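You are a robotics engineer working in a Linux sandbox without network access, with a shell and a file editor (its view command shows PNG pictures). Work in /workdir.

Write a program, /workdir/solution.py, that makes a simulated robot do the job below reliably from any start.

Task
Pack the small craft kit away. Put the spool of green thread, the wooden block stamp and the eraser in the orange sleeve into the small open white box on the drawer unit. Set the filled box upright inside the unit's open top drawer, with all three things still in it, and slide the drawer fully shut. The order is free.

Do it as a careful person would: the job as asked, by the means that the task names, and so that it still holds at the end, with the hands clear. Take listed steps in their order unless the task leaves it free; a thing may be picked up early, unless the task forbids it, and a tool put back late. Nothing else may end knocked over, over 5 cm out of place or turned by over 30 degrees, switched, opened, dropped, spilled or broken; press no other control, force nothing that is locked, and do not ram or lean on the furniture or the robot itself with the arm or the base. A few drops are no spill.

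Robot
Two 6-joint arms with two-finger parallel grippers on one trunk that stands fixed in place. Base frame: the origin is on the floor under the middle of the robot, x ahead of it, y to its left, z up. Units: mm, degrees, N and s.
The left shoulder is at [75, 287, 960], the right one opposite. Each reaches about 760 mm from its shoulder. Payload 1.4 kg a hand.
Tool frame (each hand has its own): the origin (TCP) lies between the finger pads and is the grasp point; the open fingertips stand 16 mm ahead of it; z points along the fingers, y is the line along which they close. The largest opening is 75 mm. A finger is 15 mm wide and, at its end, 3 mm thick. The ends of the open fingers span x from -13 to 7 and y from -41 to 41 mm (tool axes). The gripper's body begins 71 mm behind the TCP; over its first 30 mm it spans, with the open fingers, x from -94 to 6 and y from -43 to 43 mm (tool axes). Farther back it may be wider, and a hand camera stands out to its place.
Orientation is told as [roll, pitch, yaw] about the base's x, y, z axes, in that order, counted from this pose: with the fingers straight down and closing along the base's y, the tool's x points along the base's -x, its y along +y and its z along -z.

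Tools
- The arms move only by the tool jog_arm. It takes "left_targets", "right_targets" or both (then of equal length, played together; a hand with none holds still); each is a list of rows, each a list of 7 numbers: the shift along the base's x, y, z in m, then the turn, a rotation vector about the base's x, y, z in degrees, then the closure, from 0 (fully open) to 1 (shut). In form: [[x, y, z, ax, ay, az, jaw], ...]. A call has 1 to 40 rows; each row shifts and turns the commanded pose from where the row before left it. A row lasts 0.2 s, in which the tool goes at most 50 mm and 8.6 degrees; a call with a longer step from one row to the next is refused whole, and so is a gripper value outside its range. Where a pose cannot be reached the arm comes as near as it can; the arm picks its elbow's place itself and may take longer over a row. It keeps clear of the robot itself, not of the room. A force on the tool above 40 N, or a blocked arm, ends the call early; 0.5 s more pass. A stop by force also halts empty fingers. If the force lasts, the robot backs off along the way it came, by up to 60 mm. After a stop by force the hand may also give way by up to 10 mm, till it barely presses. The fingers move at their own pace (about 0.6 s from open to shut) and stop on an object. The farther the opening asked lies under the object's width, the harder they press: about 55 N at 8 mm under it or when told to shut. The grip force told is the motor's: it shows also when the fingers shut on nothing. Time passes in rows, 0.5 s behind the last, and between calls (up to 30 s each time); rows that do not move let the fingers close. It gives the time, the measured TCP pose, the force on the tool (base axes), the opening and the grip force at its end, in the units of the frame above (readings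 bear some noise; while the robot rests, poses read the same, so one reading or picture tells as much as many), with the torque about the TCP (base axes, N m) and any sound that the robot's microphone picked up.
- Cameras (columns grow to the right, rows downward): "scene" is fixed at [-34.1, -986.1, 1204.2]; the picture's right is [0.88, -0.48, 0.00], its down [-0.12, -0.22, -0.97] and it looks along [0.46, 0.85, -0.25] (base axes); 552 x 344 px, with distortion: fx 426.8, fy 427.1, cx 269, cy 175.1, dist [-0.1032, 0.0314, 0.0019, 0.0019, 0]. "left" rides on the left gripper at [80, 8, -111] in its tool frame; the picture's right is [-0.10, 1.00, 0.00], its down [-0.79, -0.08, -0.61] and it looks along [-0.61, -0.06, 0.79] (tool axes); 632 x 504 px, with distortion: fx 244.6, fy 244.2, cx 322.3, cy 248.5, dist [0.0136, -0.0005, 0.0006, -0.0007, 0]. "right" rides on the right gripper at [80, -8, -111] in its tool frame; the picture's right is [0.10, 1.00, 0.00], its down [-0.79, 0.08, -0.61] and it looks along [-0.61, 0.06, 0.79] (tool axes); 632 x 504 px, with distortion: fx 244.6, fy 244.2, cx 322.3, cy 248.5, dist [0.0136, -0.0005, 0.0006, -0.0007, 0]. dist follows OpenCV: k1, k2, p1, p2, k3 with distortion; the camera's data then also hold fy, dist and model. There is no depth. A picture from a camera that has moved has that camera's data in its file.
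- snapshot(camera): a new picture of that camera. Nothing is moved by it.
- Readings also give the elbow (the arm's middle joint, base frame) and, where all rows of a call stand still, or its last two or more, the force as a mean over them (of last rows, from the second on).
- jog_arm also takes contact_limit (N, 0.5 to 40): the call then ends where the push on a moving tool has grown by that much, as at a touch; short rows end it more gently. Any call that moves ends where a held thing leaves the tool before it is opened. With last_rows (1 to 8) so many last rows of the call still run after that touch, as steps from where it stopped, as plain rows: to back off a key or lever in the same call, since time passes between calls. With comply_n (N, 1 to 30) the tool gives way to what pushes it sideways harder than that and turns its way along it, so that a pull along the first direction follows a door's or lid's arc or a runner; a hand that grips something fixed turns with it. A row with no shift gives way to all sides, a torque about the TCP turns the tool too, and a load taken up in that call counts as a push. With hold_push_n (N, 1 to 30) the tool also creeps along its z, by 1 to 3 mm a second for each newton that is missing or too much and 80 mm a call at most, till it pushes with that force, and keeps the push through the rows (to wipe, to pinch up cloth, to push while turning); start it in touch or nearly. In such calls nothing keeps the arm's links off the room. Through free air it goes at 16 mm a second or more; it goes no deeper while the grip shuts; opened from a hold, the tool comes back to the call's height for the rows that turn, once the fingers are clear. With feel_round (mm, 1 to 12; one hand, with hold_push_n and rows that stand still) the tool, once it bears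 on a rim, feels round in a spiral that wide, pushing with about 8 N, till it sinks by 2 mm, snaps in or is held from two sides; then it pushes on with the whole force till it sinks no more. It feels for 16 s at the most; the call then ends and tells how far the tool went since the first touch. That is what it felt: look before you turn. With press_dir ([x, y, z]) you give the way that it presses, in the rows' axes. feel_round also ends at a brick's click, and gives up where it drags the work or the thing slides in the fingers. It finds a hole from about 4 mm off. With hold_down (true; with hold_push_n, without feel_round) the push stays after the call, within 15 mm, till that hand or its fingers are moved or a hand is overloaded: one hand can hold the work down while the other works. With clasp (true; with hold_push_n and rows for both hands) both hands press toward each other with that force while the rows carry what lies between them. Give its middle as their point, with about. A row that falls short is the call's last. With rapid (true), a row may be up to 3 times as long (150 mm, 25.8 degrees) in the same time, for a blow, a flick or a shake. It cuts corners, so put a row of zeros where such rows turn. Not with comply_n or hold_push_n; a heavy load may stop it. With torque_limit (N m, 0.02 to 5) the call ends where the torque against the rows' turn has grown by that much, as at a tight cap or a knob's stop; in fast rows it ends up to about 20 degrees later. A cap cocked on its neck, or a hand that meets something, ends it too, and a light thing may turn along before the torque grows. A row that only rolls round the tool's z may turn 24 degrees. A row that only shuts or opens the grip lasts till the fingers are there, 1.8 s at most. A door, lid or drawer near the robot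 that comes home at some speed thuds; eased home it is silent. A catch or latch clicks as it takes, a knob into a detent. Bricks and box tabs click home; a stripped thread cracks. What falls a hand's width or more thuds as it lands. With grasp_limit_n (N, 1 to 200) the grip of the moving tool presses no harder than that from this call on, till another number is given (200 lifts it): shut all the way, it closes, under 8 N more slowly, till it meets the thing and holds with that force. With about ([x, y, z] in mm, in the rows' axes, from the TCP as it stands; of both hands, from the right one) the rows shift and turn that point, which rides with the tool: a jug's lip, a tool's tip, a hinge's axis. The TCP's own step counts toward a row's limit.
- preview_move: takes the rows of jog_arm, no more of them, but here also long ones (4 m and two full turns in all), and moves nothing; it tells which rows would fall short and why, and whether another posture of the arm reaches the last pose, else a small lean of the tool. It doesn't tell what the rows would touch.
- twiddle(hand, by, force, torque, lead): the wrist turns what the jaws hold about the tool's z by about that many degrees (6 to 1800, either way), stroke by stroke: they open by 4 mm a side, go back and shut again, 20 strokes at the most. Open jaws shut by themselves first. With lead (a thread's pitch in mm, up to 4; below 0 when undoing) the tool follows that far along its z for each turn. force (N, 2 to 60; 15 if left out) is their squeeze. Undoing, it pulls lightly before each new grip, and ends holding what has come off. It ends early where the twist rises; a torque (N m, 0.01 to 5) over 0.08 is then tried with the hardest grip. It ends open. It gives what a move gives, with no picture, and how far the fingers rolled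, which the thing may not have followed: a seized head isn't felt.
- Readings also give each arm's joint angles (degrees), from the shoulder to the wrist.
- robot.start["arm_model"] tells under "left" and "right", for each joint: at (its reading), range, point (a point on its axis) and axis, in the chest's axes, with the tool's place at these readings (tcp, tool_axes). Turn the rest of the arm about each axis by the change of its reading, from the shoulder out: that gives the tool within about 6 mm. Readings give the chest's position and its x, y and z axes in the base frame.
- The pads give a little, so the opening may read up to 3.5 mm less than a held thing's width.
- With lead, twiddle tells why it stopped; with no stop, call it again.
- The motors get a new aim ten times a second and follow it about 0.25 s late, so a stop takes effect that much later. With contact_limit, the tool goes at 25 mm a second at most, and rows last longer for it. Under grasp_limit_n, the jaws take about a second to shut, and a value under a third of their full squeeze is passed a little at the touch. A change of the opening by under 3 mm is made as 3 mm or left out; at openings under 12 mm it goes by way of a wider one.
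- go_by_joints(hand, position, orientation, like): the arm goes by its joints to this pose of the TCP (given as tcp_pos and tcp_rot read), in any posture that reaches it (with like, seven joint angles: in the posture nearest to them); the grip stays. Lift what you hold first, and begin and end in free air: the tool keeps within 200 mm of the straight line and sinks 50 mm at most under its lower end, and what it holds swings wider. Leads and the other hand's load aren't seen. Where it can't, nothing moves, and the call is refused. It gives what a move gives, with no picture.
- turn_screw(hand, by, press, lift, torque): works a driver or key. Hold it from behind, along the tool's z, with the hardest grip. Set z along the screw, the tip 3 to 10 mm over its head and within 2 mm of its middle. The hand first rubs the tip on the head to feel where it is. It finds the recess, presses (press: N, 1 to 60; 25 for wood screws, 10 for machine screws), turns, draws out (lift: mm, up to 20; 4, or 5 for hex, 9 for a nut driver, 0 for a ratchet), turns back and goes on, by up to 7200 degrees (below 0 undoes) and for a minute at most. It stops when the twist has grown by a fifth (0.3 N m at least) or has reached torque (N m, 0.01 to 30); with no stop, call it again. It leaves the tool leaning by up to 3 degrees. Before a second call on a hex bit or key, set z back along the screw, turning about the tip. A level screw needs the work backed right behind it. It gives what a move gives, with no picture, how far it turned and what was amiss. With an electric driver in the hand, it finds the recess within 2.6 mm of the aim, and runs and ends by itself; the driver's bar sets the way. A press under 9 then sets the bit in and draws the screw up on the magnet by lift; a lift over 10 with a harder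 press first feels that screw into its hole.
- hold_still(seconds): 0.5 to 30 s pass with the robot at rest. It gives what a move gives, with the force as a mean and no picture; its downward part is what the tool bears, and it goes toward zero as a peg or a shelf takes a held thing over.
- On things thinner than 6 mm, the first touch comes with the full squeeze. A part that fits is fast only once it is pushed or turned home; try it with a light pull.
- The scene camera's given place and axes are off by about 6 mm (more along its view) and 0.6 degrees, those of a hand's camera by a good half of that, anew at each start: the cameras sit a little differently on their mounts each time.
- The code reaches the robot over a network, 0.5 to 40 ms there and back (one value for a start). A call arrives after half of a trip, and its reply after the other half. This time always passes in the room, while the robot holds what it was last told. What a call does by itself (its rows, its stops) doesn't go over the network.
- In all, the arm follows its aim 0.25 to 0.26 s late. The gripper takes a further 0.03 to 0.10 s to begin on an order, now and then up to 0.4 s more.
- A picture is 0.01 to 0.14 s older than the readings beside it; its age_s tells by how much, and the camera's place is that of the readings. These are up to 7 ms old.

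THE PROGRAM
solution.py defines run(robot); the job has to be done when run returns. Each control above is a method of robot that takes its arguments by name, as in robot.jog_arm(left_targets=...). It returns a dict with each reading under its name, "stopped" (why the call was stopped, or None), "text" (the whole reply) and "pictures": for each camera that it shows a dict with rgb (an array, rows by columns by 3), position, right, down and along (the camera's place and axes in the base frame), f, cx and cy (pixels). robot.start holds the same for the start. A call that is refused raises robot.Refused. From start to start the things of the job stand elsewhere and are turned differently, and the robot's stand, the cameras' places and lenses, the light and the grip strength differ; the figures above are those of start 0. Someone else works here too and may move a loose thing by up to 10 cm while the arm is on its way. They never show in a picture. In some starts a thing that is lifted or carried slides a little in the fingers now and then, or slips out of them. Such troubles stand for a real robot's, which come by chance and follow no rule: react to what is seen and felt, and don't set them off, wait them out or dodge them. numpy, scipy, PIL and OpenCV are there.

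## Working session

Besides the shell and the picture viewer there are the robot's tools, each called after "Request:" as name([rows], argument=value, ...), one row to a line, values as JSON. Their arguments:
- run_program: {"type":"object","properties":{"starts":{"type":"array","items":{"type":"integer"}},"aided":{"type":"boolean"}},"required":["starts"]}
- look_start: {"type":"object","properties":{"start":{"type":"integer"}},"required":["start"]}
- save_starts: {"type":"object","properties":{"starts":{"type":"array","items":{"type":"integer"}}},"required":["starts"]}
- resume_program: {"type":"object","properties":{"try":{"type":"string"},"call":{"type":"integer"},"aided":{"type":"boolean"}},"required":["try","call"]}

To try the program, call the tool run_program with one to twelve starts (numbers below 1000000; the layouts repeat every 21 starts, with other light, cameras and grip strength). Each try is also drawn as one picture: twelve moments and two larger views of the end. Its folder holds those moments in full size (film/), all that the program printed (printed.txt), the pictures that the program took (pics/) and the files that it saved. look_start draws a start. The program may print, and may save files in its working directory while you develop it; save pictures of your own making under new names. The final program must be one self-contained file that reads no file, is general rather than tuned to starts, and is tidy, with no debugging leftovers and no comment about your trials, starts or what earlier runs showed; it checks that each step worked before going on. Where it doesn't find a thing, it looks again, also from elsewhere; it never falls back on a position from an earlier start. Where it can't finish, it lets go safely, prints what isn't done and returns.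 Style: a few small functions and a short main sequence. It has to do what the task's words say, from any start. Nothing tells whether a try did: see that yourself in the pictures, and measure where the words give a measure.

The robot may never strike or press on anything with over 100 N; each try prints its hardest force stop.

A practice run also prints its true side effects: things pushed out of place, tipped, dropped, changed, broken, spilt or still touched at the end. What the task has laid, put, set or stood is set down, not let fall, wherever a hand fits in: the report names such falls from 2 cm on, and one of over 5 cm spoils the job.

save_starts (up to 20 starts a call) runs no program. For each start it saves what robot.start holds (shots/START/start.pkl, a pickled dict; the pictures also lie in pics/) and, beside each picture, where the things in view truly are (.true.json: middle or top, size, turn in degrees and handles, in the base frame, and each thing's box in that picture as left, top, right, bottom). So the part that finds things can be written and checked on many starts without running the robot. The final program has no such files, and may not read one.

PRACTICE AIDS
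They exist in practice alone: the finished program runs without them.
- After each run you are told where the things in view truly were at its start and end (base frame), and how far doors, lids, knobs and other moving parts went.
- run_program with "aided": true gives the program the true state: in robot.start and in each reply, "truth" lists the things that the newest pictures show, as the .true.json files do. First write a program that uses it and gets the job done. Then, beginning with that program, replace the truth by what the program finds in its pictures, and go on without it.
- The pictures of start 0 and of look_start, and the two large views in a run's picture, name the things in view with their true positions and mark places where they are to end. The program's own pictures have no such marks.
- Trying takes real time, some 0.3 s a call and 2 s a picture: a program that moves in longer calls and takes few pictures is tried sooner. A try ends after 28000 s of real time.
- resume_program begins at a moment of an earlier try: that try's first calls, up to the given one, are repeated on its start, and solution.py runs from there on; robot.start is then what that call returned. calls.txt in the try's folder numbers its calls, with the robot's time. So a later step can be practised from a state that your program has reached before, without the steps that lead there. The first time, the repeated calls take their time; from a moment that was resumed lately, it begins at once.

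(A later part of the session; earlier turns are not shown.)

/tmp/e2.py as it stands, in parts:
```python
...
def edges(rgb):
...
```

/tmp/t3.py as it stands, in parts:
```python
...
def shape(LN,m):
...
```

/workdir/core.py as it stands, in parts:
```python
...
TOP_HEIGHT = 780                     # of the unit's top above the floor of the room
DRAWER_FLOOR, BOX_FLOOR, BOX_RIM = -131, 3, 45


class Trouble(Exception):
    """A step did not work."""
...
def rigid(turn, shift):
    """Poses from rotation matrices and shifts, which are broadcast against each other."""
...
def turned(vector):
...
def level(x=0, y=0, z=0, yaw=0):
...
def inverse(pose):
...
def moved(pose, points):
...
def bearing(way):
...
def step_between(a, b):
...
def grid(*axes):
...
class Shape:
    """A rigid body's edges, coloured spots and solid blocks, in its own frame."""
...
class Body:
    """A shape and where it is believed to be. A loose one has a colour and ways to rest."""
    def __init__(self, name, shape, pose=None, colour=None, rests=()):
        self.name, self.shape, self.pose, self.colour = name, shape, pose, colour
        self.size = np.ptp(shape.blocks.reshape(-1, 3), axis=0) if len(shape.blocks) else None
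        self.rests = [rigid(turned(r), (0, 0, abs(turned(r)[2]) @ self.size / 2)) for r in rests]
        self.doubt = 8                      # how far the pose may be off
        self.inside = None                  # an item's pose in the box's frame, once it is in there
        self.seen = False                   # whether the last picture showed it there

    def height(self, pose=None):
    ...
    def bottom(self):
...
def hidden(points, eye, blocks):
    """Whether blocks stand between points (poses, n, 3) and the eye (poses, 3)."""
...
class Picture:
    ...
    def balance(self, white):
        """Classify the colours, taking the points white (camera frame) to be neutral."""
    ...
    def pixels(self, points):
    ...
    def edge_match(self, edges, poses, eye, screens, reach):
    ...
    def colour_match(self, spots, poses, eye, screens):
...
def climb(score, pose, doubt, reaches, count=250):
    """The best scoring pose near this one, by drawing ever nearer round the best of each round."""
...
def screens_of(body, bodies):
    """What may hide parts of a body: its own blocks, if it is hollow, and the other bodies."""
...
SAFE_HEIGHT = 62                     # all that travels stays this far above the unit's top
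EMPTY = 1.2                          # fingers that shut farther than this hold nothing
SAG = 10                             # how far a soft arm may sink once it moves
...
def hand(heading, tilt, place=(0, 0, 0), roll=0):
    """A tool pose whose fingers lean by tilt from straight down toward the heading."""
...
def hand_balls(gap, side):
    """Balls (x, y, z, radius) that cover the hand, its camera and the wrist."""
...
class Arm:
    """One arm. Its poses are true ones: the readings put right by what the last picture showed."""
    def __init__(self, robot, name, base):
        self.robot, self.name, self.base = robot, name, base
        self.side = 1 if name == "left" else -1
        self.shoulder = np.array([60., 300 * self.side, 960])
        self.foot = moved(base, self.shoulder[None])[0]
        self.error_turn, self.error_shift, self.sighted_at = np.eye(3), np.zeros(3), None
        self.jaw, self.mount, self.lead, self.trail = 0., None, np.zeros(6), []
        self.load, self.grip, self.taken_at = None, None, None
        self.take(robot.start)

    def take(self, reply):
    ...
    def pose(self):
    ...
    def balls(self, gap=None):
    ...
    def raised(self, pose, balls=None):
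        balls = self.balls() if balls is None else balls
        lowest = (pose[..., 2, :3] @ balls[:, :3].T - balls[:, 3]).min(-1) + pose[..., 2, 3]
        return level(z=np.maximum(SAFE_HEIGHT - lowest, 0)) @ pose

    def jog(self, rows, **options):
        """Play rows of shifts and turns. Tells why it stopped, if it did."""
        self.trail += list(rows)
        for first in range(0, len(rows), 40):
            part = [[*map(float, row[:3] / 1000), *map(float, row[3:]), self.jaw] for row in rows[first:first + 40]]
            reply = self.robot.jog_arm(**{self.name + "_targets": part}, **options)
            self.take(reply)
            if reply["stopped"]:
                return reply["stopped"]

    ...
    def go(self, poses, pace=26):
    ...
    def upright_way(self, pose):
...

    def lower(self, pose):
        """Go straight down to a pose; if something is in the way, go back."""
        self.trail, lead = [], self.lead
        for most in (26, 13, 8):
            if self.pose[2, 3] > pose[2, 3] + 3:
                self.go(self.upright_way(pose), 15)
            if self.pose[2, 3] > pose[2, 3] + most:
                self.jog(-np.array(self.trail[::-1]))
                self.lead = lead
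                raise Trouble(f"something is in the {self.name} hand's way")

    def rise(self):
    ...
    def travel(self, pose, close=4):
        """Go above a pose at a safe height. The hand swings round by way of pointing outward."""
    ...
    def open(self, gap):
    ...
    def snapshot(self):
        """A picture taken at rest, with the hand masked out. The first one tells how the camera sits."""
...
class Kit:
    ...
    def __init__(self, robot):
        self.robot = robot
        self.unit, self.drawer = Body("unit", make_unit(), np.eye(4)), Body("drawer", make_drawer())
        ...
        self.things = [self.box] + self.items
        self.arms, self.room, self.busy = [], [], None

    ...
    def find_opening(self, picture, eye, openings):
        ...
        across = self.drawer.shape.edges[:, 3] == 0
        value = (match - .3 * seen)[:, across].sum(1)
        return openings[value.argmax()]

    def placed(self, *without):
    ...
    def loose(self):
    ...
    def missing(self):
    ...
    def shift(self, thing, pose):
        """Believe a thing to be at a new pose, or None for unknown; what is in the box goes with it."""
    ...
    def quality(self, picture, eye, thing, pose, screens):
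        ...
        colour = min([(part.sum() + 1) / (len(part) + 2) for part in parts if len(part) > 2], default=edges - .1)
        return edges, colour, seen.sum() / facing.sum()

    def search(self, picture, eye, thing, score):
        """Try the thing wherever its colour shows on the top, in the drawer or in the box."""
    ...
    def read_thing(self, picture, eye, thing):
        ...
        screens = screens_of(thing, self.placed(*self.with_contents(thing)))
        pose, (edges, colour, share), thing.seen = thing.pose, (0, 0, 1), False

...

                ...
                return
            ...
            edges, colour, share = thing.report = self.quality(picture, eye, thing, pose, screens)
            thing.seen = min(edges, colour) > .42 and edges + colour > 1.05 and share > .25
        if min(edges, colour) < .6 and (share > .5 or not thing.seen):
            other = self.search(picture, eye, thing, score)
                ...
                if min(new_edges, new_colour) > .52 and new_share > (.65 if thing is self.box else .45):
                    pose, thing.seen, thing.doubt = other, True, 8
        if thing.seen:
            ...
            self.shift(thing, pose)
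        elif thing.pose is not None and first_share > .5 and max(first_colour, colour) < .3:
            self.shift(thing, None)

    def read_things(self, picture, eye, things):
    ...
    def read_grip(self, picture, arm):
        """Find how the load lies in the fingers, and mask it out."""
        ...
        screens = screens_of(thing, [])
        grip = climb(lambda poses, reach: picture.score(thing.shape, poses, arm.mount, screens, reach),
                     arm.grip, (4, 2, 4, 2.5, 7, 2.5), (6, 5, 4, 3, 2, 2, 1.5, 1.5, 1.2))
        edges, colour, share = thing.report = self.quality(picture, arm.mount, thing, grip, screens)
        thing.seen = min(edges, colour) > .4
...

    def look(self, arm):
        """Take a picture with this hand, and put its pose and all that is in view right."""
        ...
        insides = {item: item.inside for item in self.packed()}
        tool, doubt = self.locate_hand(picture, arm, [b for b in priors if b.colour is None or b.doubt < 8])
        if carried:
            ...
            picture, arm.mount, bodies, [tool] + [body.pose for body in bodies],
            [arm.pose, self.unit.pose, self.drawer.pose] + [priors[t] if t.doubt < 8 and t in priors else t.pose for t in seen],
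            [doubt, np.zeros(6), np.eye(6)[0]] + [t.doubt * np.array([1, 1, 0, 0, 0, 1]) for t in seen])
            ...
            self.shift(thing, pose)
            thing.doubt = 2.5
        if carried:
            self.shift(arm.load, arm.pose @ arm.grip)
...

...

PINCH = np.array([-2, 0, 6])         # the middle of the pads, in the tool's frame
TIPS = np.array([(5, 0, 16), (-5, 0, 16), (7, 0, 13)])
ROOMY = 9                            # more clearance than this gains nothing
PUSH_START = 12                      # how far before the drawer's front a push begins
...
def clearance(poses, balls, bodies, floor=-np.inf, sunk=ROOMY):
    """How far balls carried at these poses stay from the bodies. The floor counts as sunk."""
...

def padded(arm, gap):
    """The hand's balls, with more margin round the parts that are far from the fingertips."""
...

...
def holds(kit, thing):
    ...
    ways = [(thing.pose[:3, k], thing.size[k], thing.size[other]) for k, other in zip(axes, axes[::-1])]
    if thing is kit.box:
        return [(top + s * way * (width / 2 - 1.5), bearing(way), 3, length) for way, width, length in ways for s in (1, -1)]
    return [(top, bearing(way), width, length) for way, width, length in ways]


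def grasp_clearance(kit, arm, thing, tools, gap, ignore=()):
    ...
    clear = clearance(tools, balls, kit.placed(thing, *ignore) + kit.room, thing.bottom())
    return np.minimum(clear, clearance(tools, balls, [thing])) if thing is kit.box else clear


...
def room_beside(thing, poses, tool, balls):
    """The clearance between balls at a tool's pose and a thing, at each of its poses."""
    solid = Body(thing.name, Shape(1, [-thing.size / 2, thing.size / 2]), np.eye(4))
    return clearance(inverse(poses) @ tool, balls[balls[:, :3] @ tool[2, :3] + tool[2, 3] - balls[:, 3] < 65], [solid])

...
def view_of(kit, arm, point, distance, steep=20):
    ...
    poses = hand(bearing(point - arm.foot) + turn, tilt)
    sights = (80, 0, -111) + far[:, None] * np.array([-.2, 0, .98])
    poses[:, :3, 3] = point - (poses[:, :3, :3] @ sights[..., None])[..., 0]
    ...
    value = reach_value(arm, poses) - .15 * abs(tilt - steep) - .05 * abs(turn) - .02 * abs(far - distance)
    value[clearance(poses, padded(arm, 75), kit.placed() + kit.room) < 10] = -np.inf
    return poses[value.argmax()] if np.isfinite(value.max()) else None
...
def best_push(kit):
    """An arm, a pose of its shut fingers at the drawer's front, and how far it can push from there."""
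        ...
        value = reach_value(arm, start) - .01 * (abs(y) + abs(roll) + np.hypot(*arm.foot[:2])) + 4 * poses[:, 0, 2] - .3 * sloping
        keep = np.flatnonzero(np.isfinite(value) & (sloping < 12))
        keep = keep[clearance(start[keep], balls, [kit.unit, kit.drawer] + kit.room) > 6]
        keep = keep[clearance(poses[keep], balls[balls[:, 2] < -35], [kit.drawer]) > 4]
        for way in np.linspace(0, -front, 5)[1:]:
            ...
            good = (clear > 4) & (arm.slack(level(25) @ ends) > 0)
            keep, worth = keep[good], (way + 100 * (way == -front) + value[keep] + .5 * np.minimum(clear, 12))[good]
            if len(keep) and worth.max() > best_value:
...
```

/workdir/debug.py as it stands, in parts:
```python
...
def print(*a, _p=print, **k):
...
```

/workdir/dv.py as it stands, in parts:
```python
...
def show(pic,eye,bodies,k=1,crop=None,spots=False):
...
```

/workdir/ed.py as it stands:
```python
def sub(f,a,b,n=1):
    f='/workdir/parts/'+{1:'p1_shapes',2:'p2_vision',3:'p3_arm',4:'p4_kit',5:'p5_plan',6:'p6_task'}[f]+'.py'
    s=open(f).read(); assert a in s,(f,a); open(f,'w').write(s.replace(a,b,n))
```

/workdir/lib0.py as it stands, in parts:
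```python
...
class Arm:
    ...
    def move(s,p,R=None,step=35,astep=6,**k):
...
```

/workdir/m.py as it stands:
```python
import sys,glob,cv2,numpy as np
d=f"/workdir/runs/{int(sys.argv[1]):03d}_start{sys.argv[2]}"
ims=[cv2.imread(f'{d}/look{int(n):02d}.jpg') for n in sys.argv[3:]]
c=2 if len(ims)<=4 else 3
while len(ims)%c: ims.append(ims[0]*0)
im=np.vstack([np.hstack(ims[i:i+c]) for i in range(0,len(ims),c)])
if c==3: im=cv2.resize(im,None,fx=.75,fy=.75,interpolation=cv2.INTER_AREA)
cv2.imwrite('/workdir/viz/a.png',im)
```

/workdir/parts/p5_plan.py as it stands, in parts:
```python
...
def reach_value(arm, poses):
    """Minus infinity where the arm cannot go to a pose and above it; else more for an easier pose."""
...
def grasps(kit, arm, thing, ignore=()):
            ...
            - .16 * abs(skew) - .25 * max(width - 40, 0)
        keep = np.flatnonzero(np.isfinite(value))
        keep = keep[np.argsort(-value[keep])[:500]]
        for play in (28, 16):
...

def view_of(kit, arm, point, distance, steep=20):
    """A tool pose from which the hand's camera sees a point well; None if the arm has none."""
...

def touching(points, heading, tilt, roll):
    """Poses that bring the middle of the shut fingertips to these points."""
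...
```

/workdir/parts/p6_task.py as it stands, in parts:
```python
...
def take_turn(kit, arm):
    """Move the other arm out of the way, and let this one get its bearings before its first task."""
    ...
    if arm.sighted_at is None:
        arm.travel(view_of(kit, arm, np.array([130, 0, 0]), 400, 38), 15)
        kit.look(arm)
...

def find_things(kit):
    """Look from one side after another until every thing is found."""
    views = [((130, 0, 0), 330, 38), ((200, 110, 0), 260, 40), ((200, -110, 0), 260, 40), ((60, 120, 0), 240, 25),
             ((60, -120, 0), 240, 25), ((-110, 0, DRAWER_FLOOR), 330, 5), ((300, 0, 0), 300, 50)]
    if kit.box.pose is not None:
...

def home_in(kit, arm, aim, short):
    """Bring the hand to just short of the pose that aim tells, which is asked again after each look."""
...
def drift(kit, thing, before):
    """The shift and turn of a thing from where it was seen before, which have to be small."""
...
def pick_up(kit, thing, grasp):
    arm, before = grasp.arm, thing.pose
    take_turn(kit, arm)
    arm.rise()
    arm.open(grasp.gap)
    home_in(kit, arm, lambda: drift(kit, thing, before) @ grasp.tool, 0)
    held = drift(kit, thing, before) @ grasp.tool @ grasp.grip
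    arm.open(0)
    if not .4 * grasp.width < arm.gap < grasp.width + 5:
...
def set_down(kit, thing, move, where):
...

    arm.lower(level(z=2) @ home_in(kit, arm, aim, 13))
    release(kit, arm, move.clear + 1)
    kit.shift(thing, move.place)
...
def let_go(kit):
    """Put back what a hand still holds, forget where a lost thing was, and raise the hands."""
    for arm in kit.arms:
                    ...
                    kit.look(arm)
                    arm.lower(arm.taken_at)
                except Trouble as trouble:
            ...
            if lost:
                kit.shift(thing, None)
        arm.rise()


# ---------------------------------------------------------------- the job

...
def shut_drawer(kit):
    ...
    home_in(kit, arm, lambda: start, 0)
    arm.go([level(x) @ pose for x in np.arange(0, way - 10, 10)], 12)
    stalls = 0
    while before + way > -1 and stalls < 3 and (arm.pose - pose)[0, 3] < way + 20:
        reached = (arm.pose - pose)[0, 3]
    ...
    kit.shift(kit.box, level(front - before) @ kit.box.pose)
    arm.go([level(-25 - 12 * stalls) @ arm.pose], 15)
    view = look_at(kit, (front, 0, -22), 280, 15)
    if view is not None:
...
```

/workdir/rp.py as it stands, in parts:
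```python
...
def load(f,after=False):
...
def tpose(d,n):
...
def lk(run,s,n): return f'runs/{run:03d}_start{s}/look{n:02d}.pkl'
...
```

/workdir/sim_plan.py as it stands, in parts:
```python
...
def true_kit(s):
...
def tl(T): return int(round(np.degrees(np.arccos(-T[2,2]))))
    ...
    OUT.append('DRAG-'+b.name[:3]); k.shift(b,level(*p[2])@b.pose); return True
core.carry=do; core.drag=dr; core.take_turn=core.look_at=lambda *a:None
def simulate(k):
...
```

View /workdir/viz/a.png

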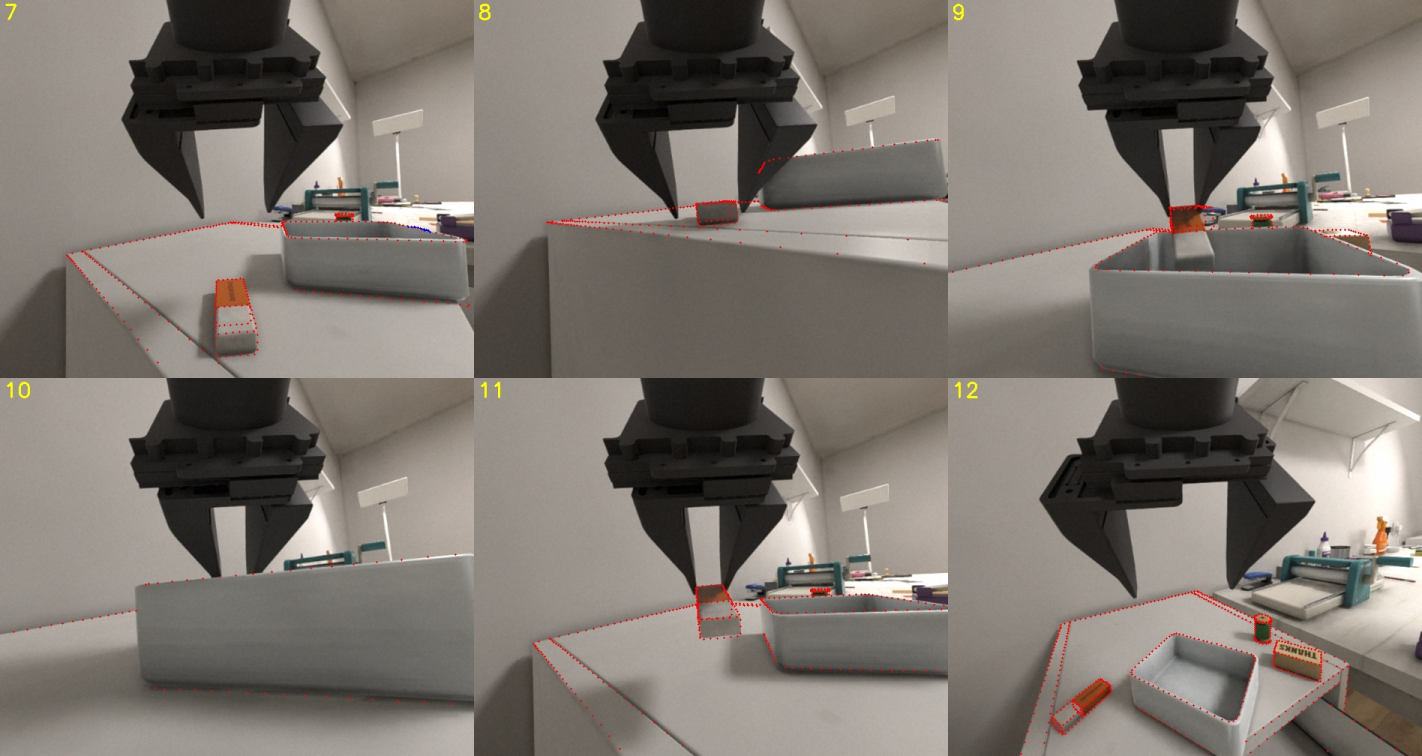

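```bash
cd /workdir && cat > /tmp/st.py <<'E'
import re,glob,numpy as np
# shortfall after the first long downward jog of each lower()
out=[]
for f in glob.glob('/workdir/runs/01[34]_*/log.txt'):
    L=open(f).read().split('\n')
    for i,l in enumerate(L):
        if ' lower to' in l:
            left=[float(x) for x in re.search(r'left \[([^]]*)\]',l).group(1).split()]
            js=[];j=i-1
            while ' jog ' in L[j]:
                m=re.search(r'd\[([^]]*)\].*-> \[([^]]*)\]',L[j]); js.insert(0,(float(m.group(1).split()[2]),float(m.group(2).split()[2]))); j-=1
            if not js: continue
            k=int(np.argmin([d for d,z in js]))
            out.append((js[k][1]-js[-1][1]-left[2],-left[2],len(js)-k))
o=np.array(out); print(len(o)); print(np.percentile(o[:,0],[0,2,10,50,90,95,98,99,100]).round(1)); print(np.percentile(o[:,1],[0,2,10,50,90,95,98,99,100]).round(1)); print(np.sort(o[:,0])[-12:].round())
E
python /tmp/st.py
cat > /tmp/op.py <<'E'
import sys; sys.path.insert(0,'/workdir')
from rp import *
for run,s,ns in (14,119,(33,35,38,41)),(14,113,(23,26,29)),(14,105,(37,40)),(14,121,(50,53)),(14,106,(48,)):
  for n in ns:
    k,arm,d=load(lk(run,s,n),True); pic=arm.snapshot(); op=np.arange(0,340,2)
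    match, seen, _ = pic.edge_match(k.drawer.shape.edges, level(-op), arm.pose@arm.mount, screens_of(k.drawer, [k.unit]), 1.5)
    across = k.drawer.shape.edges[:, 3] == 0
    v=(match-.3*seen)[:,across].sum(1); i=v.argmax(); b=int(round(-k.drawer.pose[0,3]/2))
    print(s,n,'belief',k.drawer.pose[0,3].round(),'v',v[max(b,0)].round(1),'best',op[i],v[i].round(1),'of',seen[i,across].sum())
E
python /tmp/op.py; python sm.py 13; python m.py 14 117 18 19 20 21 45 46
```

```text
248
[-12.8  -3.4  -0.9   3.    9.   11.2  13.4  15.3  17.9]
[-12.8  -7.9  -4.1   0.1   2.7   2.9   5.    9.   62.2]
[11. 12. 12. 12. 12. 13. 13. 14. 15. 15. 16. 18.]
119 33 belief -242.0 v 20.9 best 242 20.9 of 42
119 35 belief 1.0 v 14.3 best 104 19.9 of 56
119 38 belief 1.0 v 15.5 best 104 17.8 of 60
119 41 belief 1.0 v 15.0 best 104 22.2 of 59
113 23 belief -240.0 v 18.7 best 240 18.7 of 32
113 26 belief -101.0 v 31.4 best 102 31.4 of 60
113 29 belief 1.0 v 13.6 best 2 15.2 of 36
105 37 belief -104.0 v 20.2 best 106 30.2 of 62
105 40 belief 1.0 v 17.8 best 0 17.8 of 38
121 50 belief -94.0 v 38.5 best 94 38.5 of 63
121 53 belief -1.0 v 18.3 best 2 18.3 of 39
106 48 belief 1.0 v 12.7 best 2 14.3 of 37
013_start11 
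  1|box>rer r t35 w3 g-0 c27 <2|Starting afresh: the box lies elsewhere now> 
  2|box>rer l t55 w3 g-1 c28 
  8|sta>box r t30 w32 g0 c8 L12:stae(11,1,3 y-1) 
  13|era>box l t50 w22 g-1 c10 
  18|box>rer r t40 w3 g-0 c27 
  23|spo>rer r t60 w28 g-8 c11 
  28|spo>box r t50 w28 g-1 c5 L32:erae(10,-0,-1 y0),spoe(10,2,-0 y0) L33:spoe(10,2,-0 y0) L34:erae(10,2,-1 y1),spoe(10,-0,-1 y0) L35:erae(10,1,-1 y1),spoe(10,3,-1 y0) L36:erae(10,1,-1 y0),spoe(11,2,-0 y0) 
  39|box>wer r t40 w3 g-0 c11 !#260 heard: click <51|The kit is packed away.> [ 418| 564] 
013_start3 
  1|DRAG spool 
  4|DRAG spool 
  7|DRAG spool 
  10|DRAG spool 
  13|DRAG spool 
  16|DRAG spool 
  19|era>box l t45 w22 g-3 c7 
  25|spo>box r t60 w28 g-7 c9 
  30|sta>box r t45 w32 g-0 c9 
  36|box>wer l t35 w3 g-1 c13 !#272 heard: click <48|The kit is packed away.> [ 478| 579] 
```

View /workdir/viz/a.png

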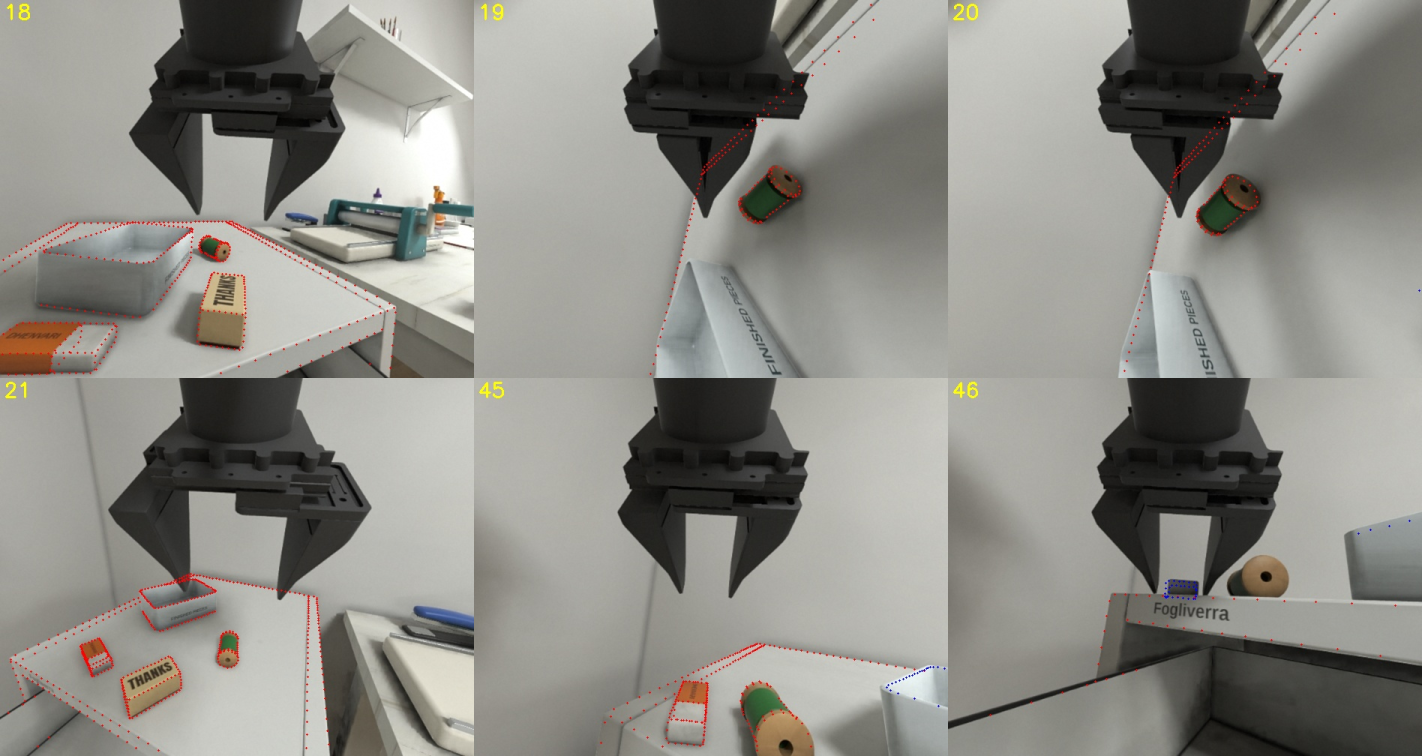

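```bash
cd /workdir && cp -r parts /tmp/parts_r14 && python - <<'E'
from ed import sub
# arm: lowering, click, more height with a load
sub(3,'''    def lower(self, pose):
        """Go straight down to a pose; if something is in the way, go back."""
        self.trail, lead = [], self.lead
        for most in (26, 13, 8):
            if self.pose[2, 3] > pose[2, 3] + 3:
                self.go(self.upright_way(pose), 15)
            if self.pose[2, 3] > pose[2, 3] + most:
                self.jog(-np.array(self.trail[::-1]))
                self.lead = lead
                raise Trouble(f"something is in the {self.name} hand's way")
''','''    def lower(self, pose, spare=8):
        """Go straight down to a pose, or to a touch within spare of it; from an earlier touch, go back."""
        self.trail, lead = [], self.lead
        for most_by_friction in (np.inf, 20, 10):
            if 3 < self.pose[2, 3] - pose[2, 3] < most_by_friction:
                self.go(self.upright_way(pose), 15)
        if self.pose[2, 3] - pose[2, 3] > spare:
            self.jog(-np.array(self.trail[::-1]))
            self.lead = lead
            raise Trouble(f"something is in the {self.name} hand's way")
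''')
sub(3,'''        return level(z=np.maximum(SAFE_HEIGHT - lowest, 0)) @ pose''','''        return level(z=np.maximum(SAFE_HEIGHT + SAG * (self.load is not None) - lowest, 0)) @ pose''')
sub(3,'''            self.take(reply)
            if reply["stopped"]:''','''            self.take(reply)
            self.clicked |= "click" in reply["text"]
            if reply["stopped"]:''')
sub(3,'''self.load, self.grip, self.taken_at = None, None, None''','''self.load, self.grip, self.taken_at, self.clicked = None, None, None, False''')
# kit
sub(4,'seen.sum() / facing.sum()','seen.sum() / max(facing.sum(), 1)')
sub(4,'''pose, (edges, colour, share), thing.seen = thing.pose, (0, 0, 1), False''','''pose, (edges, colour, share), thing.seen = thing.pose, (0, 0, 1), 0''')
sub(4,'''            thing.seen = min(edges, colour) > .42 and edges + colour > 1.05 and share > .25
        if min(edges, colour) < .6 and (share > .5 or not thing.seen):''','''            thing.seen = share * (min(edges, colour) > .42 and edges + colour > 1.05 and share > .25)
        if (min(edges, colour) < .6 or thing.doubt == ROUGH) and (share > .5 or not thing.seen):''')
sub(4,'''pose, thing.seen, thing.doubt = other, True, 8''','''pose, thing.seen, thing.doubt = other, new_share, ROUGH''')
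sub(4,'''        elif thing.pose is not None and first_share > .5 and max(first_colour, colour) < .3:
            self.shift(thing, None)''','''        elif thing.pose is not None and first_share > .5 and max(first_colour, colour) < .3:
            if eye[2, 3] > thing.bottom() + thing.height():
                self.shift(thing, None)''')
sub(4,'b.colour is None or b.doubt < 8]','b.colour is None or b.doubt < ROUGH]')
sub(4,'if t.doubt < 8 and t in priors','if t.doubt < ROUGH and t in priors')
sub(4,'''            thing.doubt = 2.5
''','''            if thing.seen > .6 or thing.doubt < ROUGH:
                thing.doubt = 2.5
''')
sub(1,'''        self.doubt = 8                      # how far the pose may be off''','''        self.doubt = ROUGH                  # how far the pose may be off''')
sub(1,'''        self.seen = False                   # whether the last picture showed it there''','''        self.seen = 0                       # what share of it the last picture showed there''')
sub(1,'''DRAWER_FLOOR, BOX_FLOOR, BOX_RIM = -131, 3, 45
''','''DRAWER_FLOOR, BOX_FLOOR, BOX_RIM = -131, 3, 45
ROUGH = 8                            # the doubt of a thing's pose until a hand's camera has seen it well
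''')
sub(3,'''EMPTY = 1.2 ''','''PINCH = np.array([-2, 0, 6])         # the middle of the pads, in the tool's frame
LENS = np.array([80, 0, -111])       # and about where the camera is
EMPTY = 1.2 ''')
sub(5,'''PINCH = np.array([-2, 0, 6])         # the middle of the pads, in the tool's frame
''','')
sub(4,'''        grip = climb(lambda poses, reach: picture.score(thing.shape, poses, arm.mount, screens, reach),
                     arm.grip, (4, 2, 4, 2.5, 7, 2.5), (6, 5, 4, 3, 2, 2, 1.5, 1.5, 1.2))
''','''
        def score(grips, reach):
            return picture.score(thing.shape, grips, arm.mount, screens, reach)

        swivels = rigid(turned(np.outer((0, 15, -15, 30, -30, 45, -45), (0, 1, 0))), PINCH) @ level(*-PINCH)
        grips = np.array([climb(score, start, (4, 2, 4, 2.5, 7, 2.5), (6, 5, 4, 3, 2, 2, 1.5, 1.5, 1.2), 200)
                          for start in swivels @ arm.grip])
        grip = grips[(score(grips, 1.5) + 6 * np.eye(7)[0]).argmax()]
''')
# plan
sub(5,'''    return np.minimum(clear, clearance(tools, balls, [thing])) if thing is kit.box else clear
''','''    if thing is kit.box:
        return np.minimum(clear, clearance(tools, balls, [thing]))
    return clear if kit.box in ignore else np.minimum(clear, clearance(tools, balls[balls[:, 3] > 0], [solid(kit.box)]))
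''')
sub(5,'''def padded(arm, gap):''','''def solid(thing):
    return Body(thing.name, Shape(1, [-thing.size / 2, thing.size / 2]), thing.pose)


def padded(arm, gap):''')
sub(5,'''    solid = Body(thing.name, Shape(1, [-thing.size / 2, thing.size / 2]), np.eye(4))
    return clearance(inverse(poses) @ tool, balls[balls[:, :3] @ tool[2, :3] + tool[2, 3] - balls[:, 3] < 65], [solid])''',
'''    low = balls[:, :3] @ tool[2, :3] + tool[2, 3] - balls[:, 3] < 65
    return clearance(thing.pose @ inverse(poses) @ tool, balls[low], [solid(thing)])''')
sub(5,'''    sights = (80, 0, -111) + far''','''    sights = LENS + far''')
sub(5,'''    value[clearance(poses, padded(arm, 75)''','''    patch = point + 20 * np.r_[np.eye(3), -np.eye(3)[:2]]
    for body in [b for b in (kit.unit, kit.drawer, kit.box) if b.pose is not None]:
        frame = inverse(body.pose)
        value -= 3 * hidden(moved(frame, patch) + 0 * poses[:, :1, :3], moved(frame @ poses, LENS[None])[:, 0], body.shape.blocks).sum(1)
    value[clearance(poses, padded(arm, 75)''')
sub(5,'''(sloping < 12))
        keep = keep[clearance(start[keep], balls, [kit.unit, kit.drawer] + kit.room) > 6]
''','''(sloping < 20))
        room = clearance(start[keep], balls, [kit.unit, kit.drawer] + kit.room)
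        value[keep] += np.minimum(room, 12) + .3 * np.minimum(clearance(start[keep], balls, kit.room), 25)
        keep = keep[room > 3]
''')
sub(5,'''(way + 100 * (way == -front) + value[keep]''','''(.03 * way + 12 * (way == -front) + value[keep]''')
E
grep -n "doubt = " parts/p6*; python /tmp/push.py | head -9
cat > /tmp/p3.py <<'E'
import sys; sys.path.insert(0,'/workdir')
from sim_plan import *
for dx in -16,-8,0,8,16,24,32:
  for dyaw in -2,2:
    k=true_kit(17); base=level(yaw=dyaw)@level(-dx)@k.arms[0].base
    k.arms=[Arm(k.robot,n,base) for n in('left','right')]; k.room[0].pose=base; print(dx,dyaw,end=' ')
    for i in range(3):
        p=best_push(k)
        if p is None: print('NOPUSH',end=''); break
        a,T,w=p
        print(f'[{a.name[0]} t{tl(T)} h{bearing(T[:3,2]):.0f} y{T[1,3]:.0f} {w:.0f} c{clearance((level(-12)@T)[None],hand_balls(0,a.side),k.room)[0]:.0f}]',end=' '); k.drawer.pose=level(w)@k.drawer.pose
        if k.drawer.pose[0,3]>-1: break
    print()
E
python /tmp/p3.py
```

```text
115:    thing.doubt = 4
138:    thing.doubt = 8
0 push[r t8 h50 y-2 180 q[ 55.  36. 101.  36.   1. -40.]] push[r t64 h-0 y0 60 q[ 46.  50. 108. -33.  40.  24.]] 1.0
1 push[l t29 h-40 y5 240 q[-51.  32. 113.   6.  -5.  35.]] 0.5
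2 push[l t64 h10 y-92 240 q[-53.  64.  69.  80. -58. -82.]] 0.4
3 push[l t8 h-50 y2 180 q[-56.  37.  98.  37.  -1.  39.]] push[l t64 h-0 y0 60 q[-47.  50. 106. -31. -41. -25.]] 1.0
7 push[r t43 h40 y-7 240 q[ 45.  35. 121. -19.   3. -42.]] 0.7
8 push[r t6 h-180 y0 180 q[ 59.  40.  94.  50.  -5. -31.]] push[r t50 h40 y-8 60 q[ 41.  40. 121. -31.   1. -44.]] 1.2
9 push[r t8 h50 y-2 180 q[ 50.  30. 112.  31.  -0. -45.]] push[r t64 h-0 y0 60 q[ 40.  48. 117. -42.  35.  20.]] 1.1
14 push[l t29 h-0 y-90 240 q[-59.  57.  65.  65. -28. -15.]] 0.4
15 push[l t22 h-10 y-119 240 q[-43.  31. 116.  29. -22.  12.]] 0.3
-16 -2 [r t20 h-180 y-120 180 c15] [r t43 h30 y-5 60 c26] 
-16 2 [r t20 h-180 y-30 180 c13] [r t43 h40 y-7 60 c32] 
-8 -2 [r t13 h-180 y-120 180 c16] [r t50 h40 y-8 60 c27] 
-8 2 [r t13 h-180 y0 180 c15] [r t36 h-0 y0 60 c31] 
0 -2 [r t6 h-180 y-120 180 c15] [r t50 h40 y-8 60 c35] 
0 2 [r t6 h-180 y0 180 c14] [r t50 h40 y-8 60 c29] 
8 -2 [r t6 h-180 y-120 180 c23] [r t50 h30 y-6 60 c30] 
8 2 [r t6 h-180 y0 180 c22] [r t50 h30 y-6 60 c26] 
16 -2 [r t15 h90 y-94 180 c22] [r t50 h-20 y4 60 c26] 
16 2 [r t1 h90 y30 180 c21] [r t50 h-20 y4 60 c28] 
24 -2 [r t1 h90 y-0 180 c25] [r t57 h30 y-7 60 c28] 
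24 2 [r t1 h90 y-0 180 c28] [r t50 h-20 y4 60 c36] 
32 -2 [r t1 h90 y-0 180 c33] [r t57 h20 y-5 60 c25] 
32 2 [r t1 h90 y-0 180 c36] [r t57 h-20 y5 60 c25] 
```

```bash
cd /workdir && python - <<'E'
from ed import sub
s=open('parts/p5_plan.py').read()
a=s.index('def view_of('); b=s.index('def touching(')
s=s[:a]+'''def best_view(kit, arms, point, distance, steep):
    """An arm and a pose from which its camera sees a point well."""
    turn, tilt, far = grid(np.arange(-45, 46, 15), np.arange(-5, 56, 5), distance * np.array([.85, 1, 1.15]))
    sights = LENS + np.outer(far, (-.2, 0, .98))
    patches = np.tile(point + 20 * np.r_[np.eye(3), -np.eye(3)[:2]], (len(far), 1, 1))
    views = []
    for arm in arms:
        poses = hand(bearing(point - arm.foot) + turn, tilt)
        poses[:, :3, 3] = point - (poses[:, :3, :3] @ sights[..., None])[..., 0]
        poses = arm.raised(poses)
        value = reach_value(arm, poses) - .15 * abs(tilt - steep) - .05 * abs(turn) - .02 * abs(far - distance)
        for body in kit.placed(*kit.items):
            frame = inverse(body.pose)
            value -= 3 * hidden(moved(frame, patches), moved(frame @ poses, LENS[None])[:, 0], body.shape.blocks).sum(1)
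        value[clearance(poses, padded(arm, 75), kit.placed() + kit.room) < 10] = -np.inf
        views.append((value.max() + 3 * (arm is kit.busy), arm, poses[value.argmax()]))
    value, arm, pose = max(views, key=lambda view: view[0])
    return (arm, pose) if np.isfinite(value) else None


'''+s[b:]
open('parts/p5_plan.py','w').write(s)
sub(5,'''        keep = np.flatnonzero(np.isfinite(value))
        keep = keep[np.argsort(-value[keep])[:500]]''','''        for tried in kit.tried:
            value -= 4 * np.exp(-(np.linalg.norm((tools - tried)[:, :3] * (2, 2, 2, .04), axis=(1, 2))) ** 2)
        keep = np.flatnonzero(np.isfinite(value))
        keep = keep[np.argsort(-value[keep])[:500]]''')
sub(4,'self.arms, self.room, self.busy = [], [], None','self.arms, self.room, self.busy, self.tried = [], [], None, []')
sub(4,'''        value = (match - .3 * seen)[:, across].sum(1)
''','''        value = (match - .3 * seen)[:, across].sum(1) + 8 * (abs(openings + self.drawer.pose[0, 3]) < 10)
''')
s=open('parts/p6_task.py').read()
a=s.index('        arm.travel(view_of('); b=s.index('def home_in(')
s=s[:a]+'''        look_at(kit, (130, 0, 0), 400, 38, [arm])


def look_at(kit, point, distance, steep, arms=None):
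    view = best_view(kit, arms or kit.arms, np.array(point), distance, steep)
    if view is not None:
        arm, pose = view
        if arms is None:
            take_turn(kit, arm)
        arm.rise()
        arm.open(75)
        arm.travel(pose, 15)
        return kit.look(arm), arm.pose @ arm.mount


def survey(kit):
    """Look closely at each thing whose pose is rough, and from one side after another for missing ones."""
    views = [((130, 0, 0), 330, 38), ((200, 110, 0), 260, 40), ((200, -110, 0), 260, 40), ((60, 120, 0), 240, 25),
             ((60, -120, 0), 240, 25), ((-110, 0, DRAWER_FLOOR), 330, 5), ((300, 0, 0), 300, 50)]
    if kit.box.pose is not None:
        views.insert(1, (kit.box.pose[:3, 3], 230, 0))
    checked = []
    while True:
        rough = [thing for thing in kit.things if thing.pose is not None and thing.doubt == ROUGH and thing not in checked]
        if rough:
            checked.append(rough[0])
            look_at(kit, rough[0].pose[:3, 3], 250, 20)
        elif kit.missing() and views:
            look_at(kit, *views.pop(0))
        elif kit.box.pose is None:
            raise Trouble("the box is not in sight")
        else:
            return


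'''+s[b:]
open('parts/p6_task.py','w').write(s)
sub(6,'''    find_things(kit)
    if not kit.loose():
        look_at(kit, kit.box.pose[:3, 3], 230, 0)
        find_things(kit)''','''    survey(kit)
    if not kit.loose():
        look_at(kit, kit.box.pose[:3, 3], 230, 0)
        survey(kit)''')
sub(6,'''    held = drift(kit, thing, before) @ grasp.tool @ grasp.grip
''','''    held = drift(kit, thing, before) @ grasp.tool @ grasp.grip
''')
sub(6,'''    arm, before = grasp.arm, thing.pose
    take_turn''','''    arm, before = grasp.arm, thing.pose
    kit.tried.append(grasp.tool)
    take_turn''')
sub(6,'''    arm.lower(level(z=2) @ home_in(kit, arm, aim, 13))
''','''    pose = home_in(kit, arm, aim, 13)
    arm.lower(level(z=2) @ pose, max(20 - (pose @ move.grasp.grip - move.place)[2, 3], 8))
''')
sub(6,'thing.doubt = 8','thing.doubt = ROUGH')
sub(6,'''    """Put back what a hand still holds, forget where a lost thing was, and raise the hands."""''','''    """Put back what a hand still holds, doubt where the things are, and raise the hands."""''')
sub(6,'arm.lower(arm.taken_at)','arm.lower(arm.taken_at, np.inf)')
sub(6,'''                kit.shift(thing, None)
        arm.rise()
''','''                kit.shift(thing, None)
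        arm.rise()
    for thing in [kit.box] + kit.loose():
        thing.doubt = ROUGH
''')
sub(6,'''    stalls = 0
    while before + way > -1 and stalls < 3 and''','''    stalls, arm.clicked = 0, False
    while before + way > -1 and stalls < (1 if arm.clicked else 5) and''')
sub(6,'''    arm.go([level(-25 - 12 * stalls) @ arm.pose], 15)
''','''    arm.go([level(-35 - 12 * stalls) @ arm.pose], 15)
    if arm.clicked and front > -15:
        return True
''')
sub(6,'''    arm.go([level(x) @ pose for x in np.arange(0, way - 10, 10)], 12)
    stalls, arm.clicked = 0, False
''','''    stalls, arm.clicked = 0, False
    arm.go([level(x) @ pose for x in np.arange(0, way - 10, 10)], 12)
''')
E
sed -i 's/core.take_turn=core.look_at=lambda \*a:None/core.take_turn=core.look_at=core.survey=lambda *a:None/' sim_plan.py
cat > /tmp/grip.py <<'E'
import sys; sys.path.insert(0,'/workdir')
from rp import *
from multiprocessing import Pool
def f(p):
    k,arm,d=load(p)
    if arm.load is None: return None
    th=arm.load; old=d['after']['bodies'][th.name]; g0=arm.grip; t=time.time(); pic=arm.snapshot(); pic.balance(np.zeros((0,3))); k.read_grip(pic,arm)
    g1=d['after']['arms'][arm.name]['grip']; T=tpose(d,th.name); tool=old@inverse(g1)
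    e=lambda g:(tool@g-T)[:3,3].round() if T is not None else None
    ch=step_between(g1,arm.grip)
    if np.linalg.norm(ch[3:])>7 or np.linalg.norm(ch[:3])>5: return f'{p[5:-4]} {th.name} change {ch.round()} old {e(g1)} new {e(arm.grip)} {np.round(th.report,1)} {time.time()-t:.1f}s'
    return ''
if __name__=='__main__':
    r=[x for x in Pool(4).map(f,sorted(glob.glob('runs/01[34]_*/look*.pkl'))) if x is not None]
    print(len(r)); print('\n'.join(x for x in r if x))
E
nproc; time python /tmp/grip.py
```

```text
2
138
013_start11/look07 box change [-5. -0. -7.  0. -8.  0.] old [4. 4. 3.] new [ 1.  4. 11.] [0.7 0.6 0.6] 2.7s
013_start11/look11 stamp change [11. -1.  6.  0. 34.  0.] old [ 4.  1. -0.] new [ -2.  -0. -10.] [0.8 0.9 0.8] 1.3s
013_start11/look26 spool change [ 0.  0.  1.  0. 18.  0.] old [ 6.  3. -0.] new [ 7.  3. -1.] [0.6 0.9 0.7] 2.3s
013_start11/look27 spool change [ -8.   2.   9.  -0. -24.  -1.] old [7. 2. 1.] new [18.  8.  4.] [0.7 0.9 0.7] 2.4s
013_start3/look23 eraser change [ 9. -0.  1.  1. 18.  1.] old [-1.  2.  0.] new [-6.  1. -7.] [0.9 0.8 0.7] 1.8s
013_start3/look24 eraser change [10. -1.  2.  0. 19. -1.] old [ 2.  1. -1.] new [ -4.  -1. -10.] [0.6 0.5 0.8] 1.7s
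013_start3/look28 spool change [ 1. -0. -0. -0. 20. -1.] old [3. 1. 2.] new [3. 1. 2.] [0.6 0.9 0.7] 2.0s
013_start3/look33 stamp change [ 6.  1.  3.  1. 16. -1.] old [ 5. -1.  1.] new [ 3. -0. -5.] [0.8 0.9 0.8] 1.8s
013_start3/look34 stamp change [ 3. -3.  3. -2. 11.  2.] old [ 8. -1.  1.] new [ 9. -5. -3.] [0.9 0.9 0.7] 1.6s
014_start105/look04 stamp change [11. -1.  8.  3. 38.  2.] old [ 5. -1. -2.] new [ -1.  -2. -15.] [0.8 0.9 0.8] 1.7s
014_start105/look14 stamp change [ 9.  0.  8. -0. 29. -0.] old [1. 1. 2.] new [-3. -1. -9.] [0.8 0.9 0.8] 1.3s
014_start105/look15 stamp change [-3.  2. -3. -1. 10. -2.] old [2. 1. 2.] new [2. 4. 6.] [0.6 0.6 0.4] 1.5s
014_start105/look19 spool change [-4.  2.  3.  2. -1. -0.] old [ 2.  1. -1.] new [ 6.  4. -1.] [0.6 0.9 0.6] 1.7s
014_start106/look09 eraser change [  7.   0.  13.   0. -26.  -0.] old [-0.  2. 12.] new [ 4. -2. -1.] [0.7 0.9 0.8] 2.1s
014_start106/look11 eraser change [ 3. -0. -4.  1.  7. -1.] old [ 7.  1. -0.] new [ 3.  5. -1.] [0.7 0.7 0.9] 2.3s
014_start106/look31 stamp change [ 6. -0.  5. -0. 21.  1.] old [ 4.  2. -0.] new [ 3.  4. -9.] [0.8 0.9 0.7] 1.8s
014_start106/look32 stamp change [ 5.  3.  3.  2. 13. -2.] old [6. 3. 8.] new [8. 6. 2.] [0.8 0.7 0.6] 2.0s
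014_start112/look04 box change [-6.  1. -4. -1. -8.  2.] old [ 5.  0. -4.] new [4. 2. 3.] [0.8 0.7 0.6] 2.9s
014_start112/look15 eraser change [11. -0.  2.  1. 23. -1.] old [ 3.  1. -1.] new [ -3.   4. -10.] [0.8 0.7 0.9] 2.4s
014_start112/look16 eraser change [11.  0.  3.  1. 23.  2.] old [ 5. -1. -2.] new [ -0.   2. -12.] [0.8 0.7 0.9] 2.7s
014_start112/look21 stamp change [ -5.   1.  -1.   1. -11.   2.] old [5. 4. 0.] new [6. 6. 5.] [0.6 0.6 0.7] 2.0s
014_start112/look31 eraser change [ 5. -2.  0. -1.  2. -0.] old [3. 2. 4.] new [-0. -0. -1.] [0.4 0.3 0.2] 2.1s
014_start113/look09 spool change [ 1.  3.  2.  1. 27. -1.] old [ 7. -2.  2.] new [ 7.  1. -1.] [0.6 0.9 0.7] 1.7s
014_start113/look14 eraser change [ 3.  1. -1. -4.  9. -1.] old [ 4. -2. -3.] new [ 1. -2. -5.] [0.8 0.7 0.8] 2.3s
014_start117/look16 stamp change [ 7.  3.  1.  1. 14. -1.] old None new None [0.8 0.9 0.8] 2.2s
014_start117/look17 stamp change [ 7.  4.  2.  1. 15. -0.] old None new None [0.8 0.9 0.8] 1.8s
014_start117/look32 spool change [ 4.  0.  3.  0. 14.  0.] old None new None [0.8 0.9 0.8] 2.3s
014_start117/look33 spool change [ 5. -0.  2. -0. 14.  1.] old None new None [0.8 0.9 0.8] 2.3s
014_start117/look37 stamp change [ -6.   4.  -1.   2. -13.   0.] old None new None [0.9 0.9 0.5] 1.8s
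014_start117/look43 box change [15.  0.  2. -0. 14.  0.] old None new None [0.7 0.6 0.8] 3.2s
014_start119/look04 eraser change [ 9. -1. -3.  2. 35. -1.] old [1. 2. 1.] new [-6. -5. -0.] [0.8 0.7 0.7] 1.7s
014_start121/look09 stamp change [ 6. -0.  0. -0. 27. -0.] old [ 5.  3. -2.] new [ 3. -1. -6.] [0.9 0.9 0.8] 2.1s
014_start121/look38 eraser change [ 8. -0.  2. -1. 18. -1.] old [ 4. -4.  1.] new [ 1. -7. -6.] [0.8 0.7 0.9] 1.1s
014_start121/look45 box change [15.  1. 10. -1. 15. -0.] old [2. 3. 1.] new [  2.  -4. -16.] [0.8 0.7 0.7] 1.3s
014_start122/look16 stamp change [ 9. -1.  5.  0. 24. -1.] old [6. 5. 0.] new [ 4.  2. -9.] [0.8 0.9 0.8] 2.3s
real	1m30.039s
user	2m49.600s
sys	0m4.406s
```

```bash
cd /workdir && cat > /tmp/grip2.py <<'E'
import sys; sys.path.insert(0,'/workdir')
from rp import *
ims=[]
for r,s,n in (14,105,14),(14,112,15),(14,106,9),(14,119,4),(14,121,45):
    k,arm,d=load(lk(r,s,n)); th=arm.load; g0=arm.grip
    pic=arm.snapshot(); pic.balance(np.zeros((0,3))); free=pic.free.copy(); k.read_grip(pic,arm); pic.free=free
    g1=d['after']['arms'][arm.name]['grip']; col=[]
    for g in g1,arm.grip:
        th.pose=g; im=show(pic,arm.mount,[th],2,None)
        x,y=pic.pixels((inverse(arm.mount)@g)[:3,3]); x,y=int(2*x),int(2*y); h=140 if th is not k.box else 280
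        col.append(cv2.resize(im[max(y-h,0):y+h,x-h:x+h][::-1,::-1],(280,280)))
        m,se,_=pic.edge_match(th.shape.edges,g[None],arm.mount,screens_of(th,[]),1.5); c,sh,_=pic.colour_match(th.shape.spots,g[None],arm.mount,screens_of(th,[]))
        print(s,n,th.name,'edges %.0f/%d colour %.0f/%d'%(m.sum(),se.sum(),c.sum(),sh.sum()), pic.score(th.shape,g[None],arm.mount,screens_of(th,[]),1.5).round())
    ims.append(np.vstack(col))
cv2.imwrite('viz/a.png',np.hstack(ims))
E
python /tmp/grip2.py
```

```text
105 14 stamp edges 23/25 colour 16/18 [23.]
105 14 stamp edges 43/50 colour 10/10 [33.]
112 15 eraser edges 19/28 colour 12/14 [15.]
112 15 eraser edges 53/65 colour 0/0 [34.]
106 9 eraser edges 35/51 colour 0/0 [19.]
106 9 eraser edges 59/81 colour 17/17 [43.]
119 4 eraser edges 33/44 colour 14/14 [27.]
119 4 eraser edges 53/62 colour 0/0 [35.]
121 45 box edges 56/63 colour 0/21 [34.]
121 45 box edges 56/63 colour 0/21 [34.]
```

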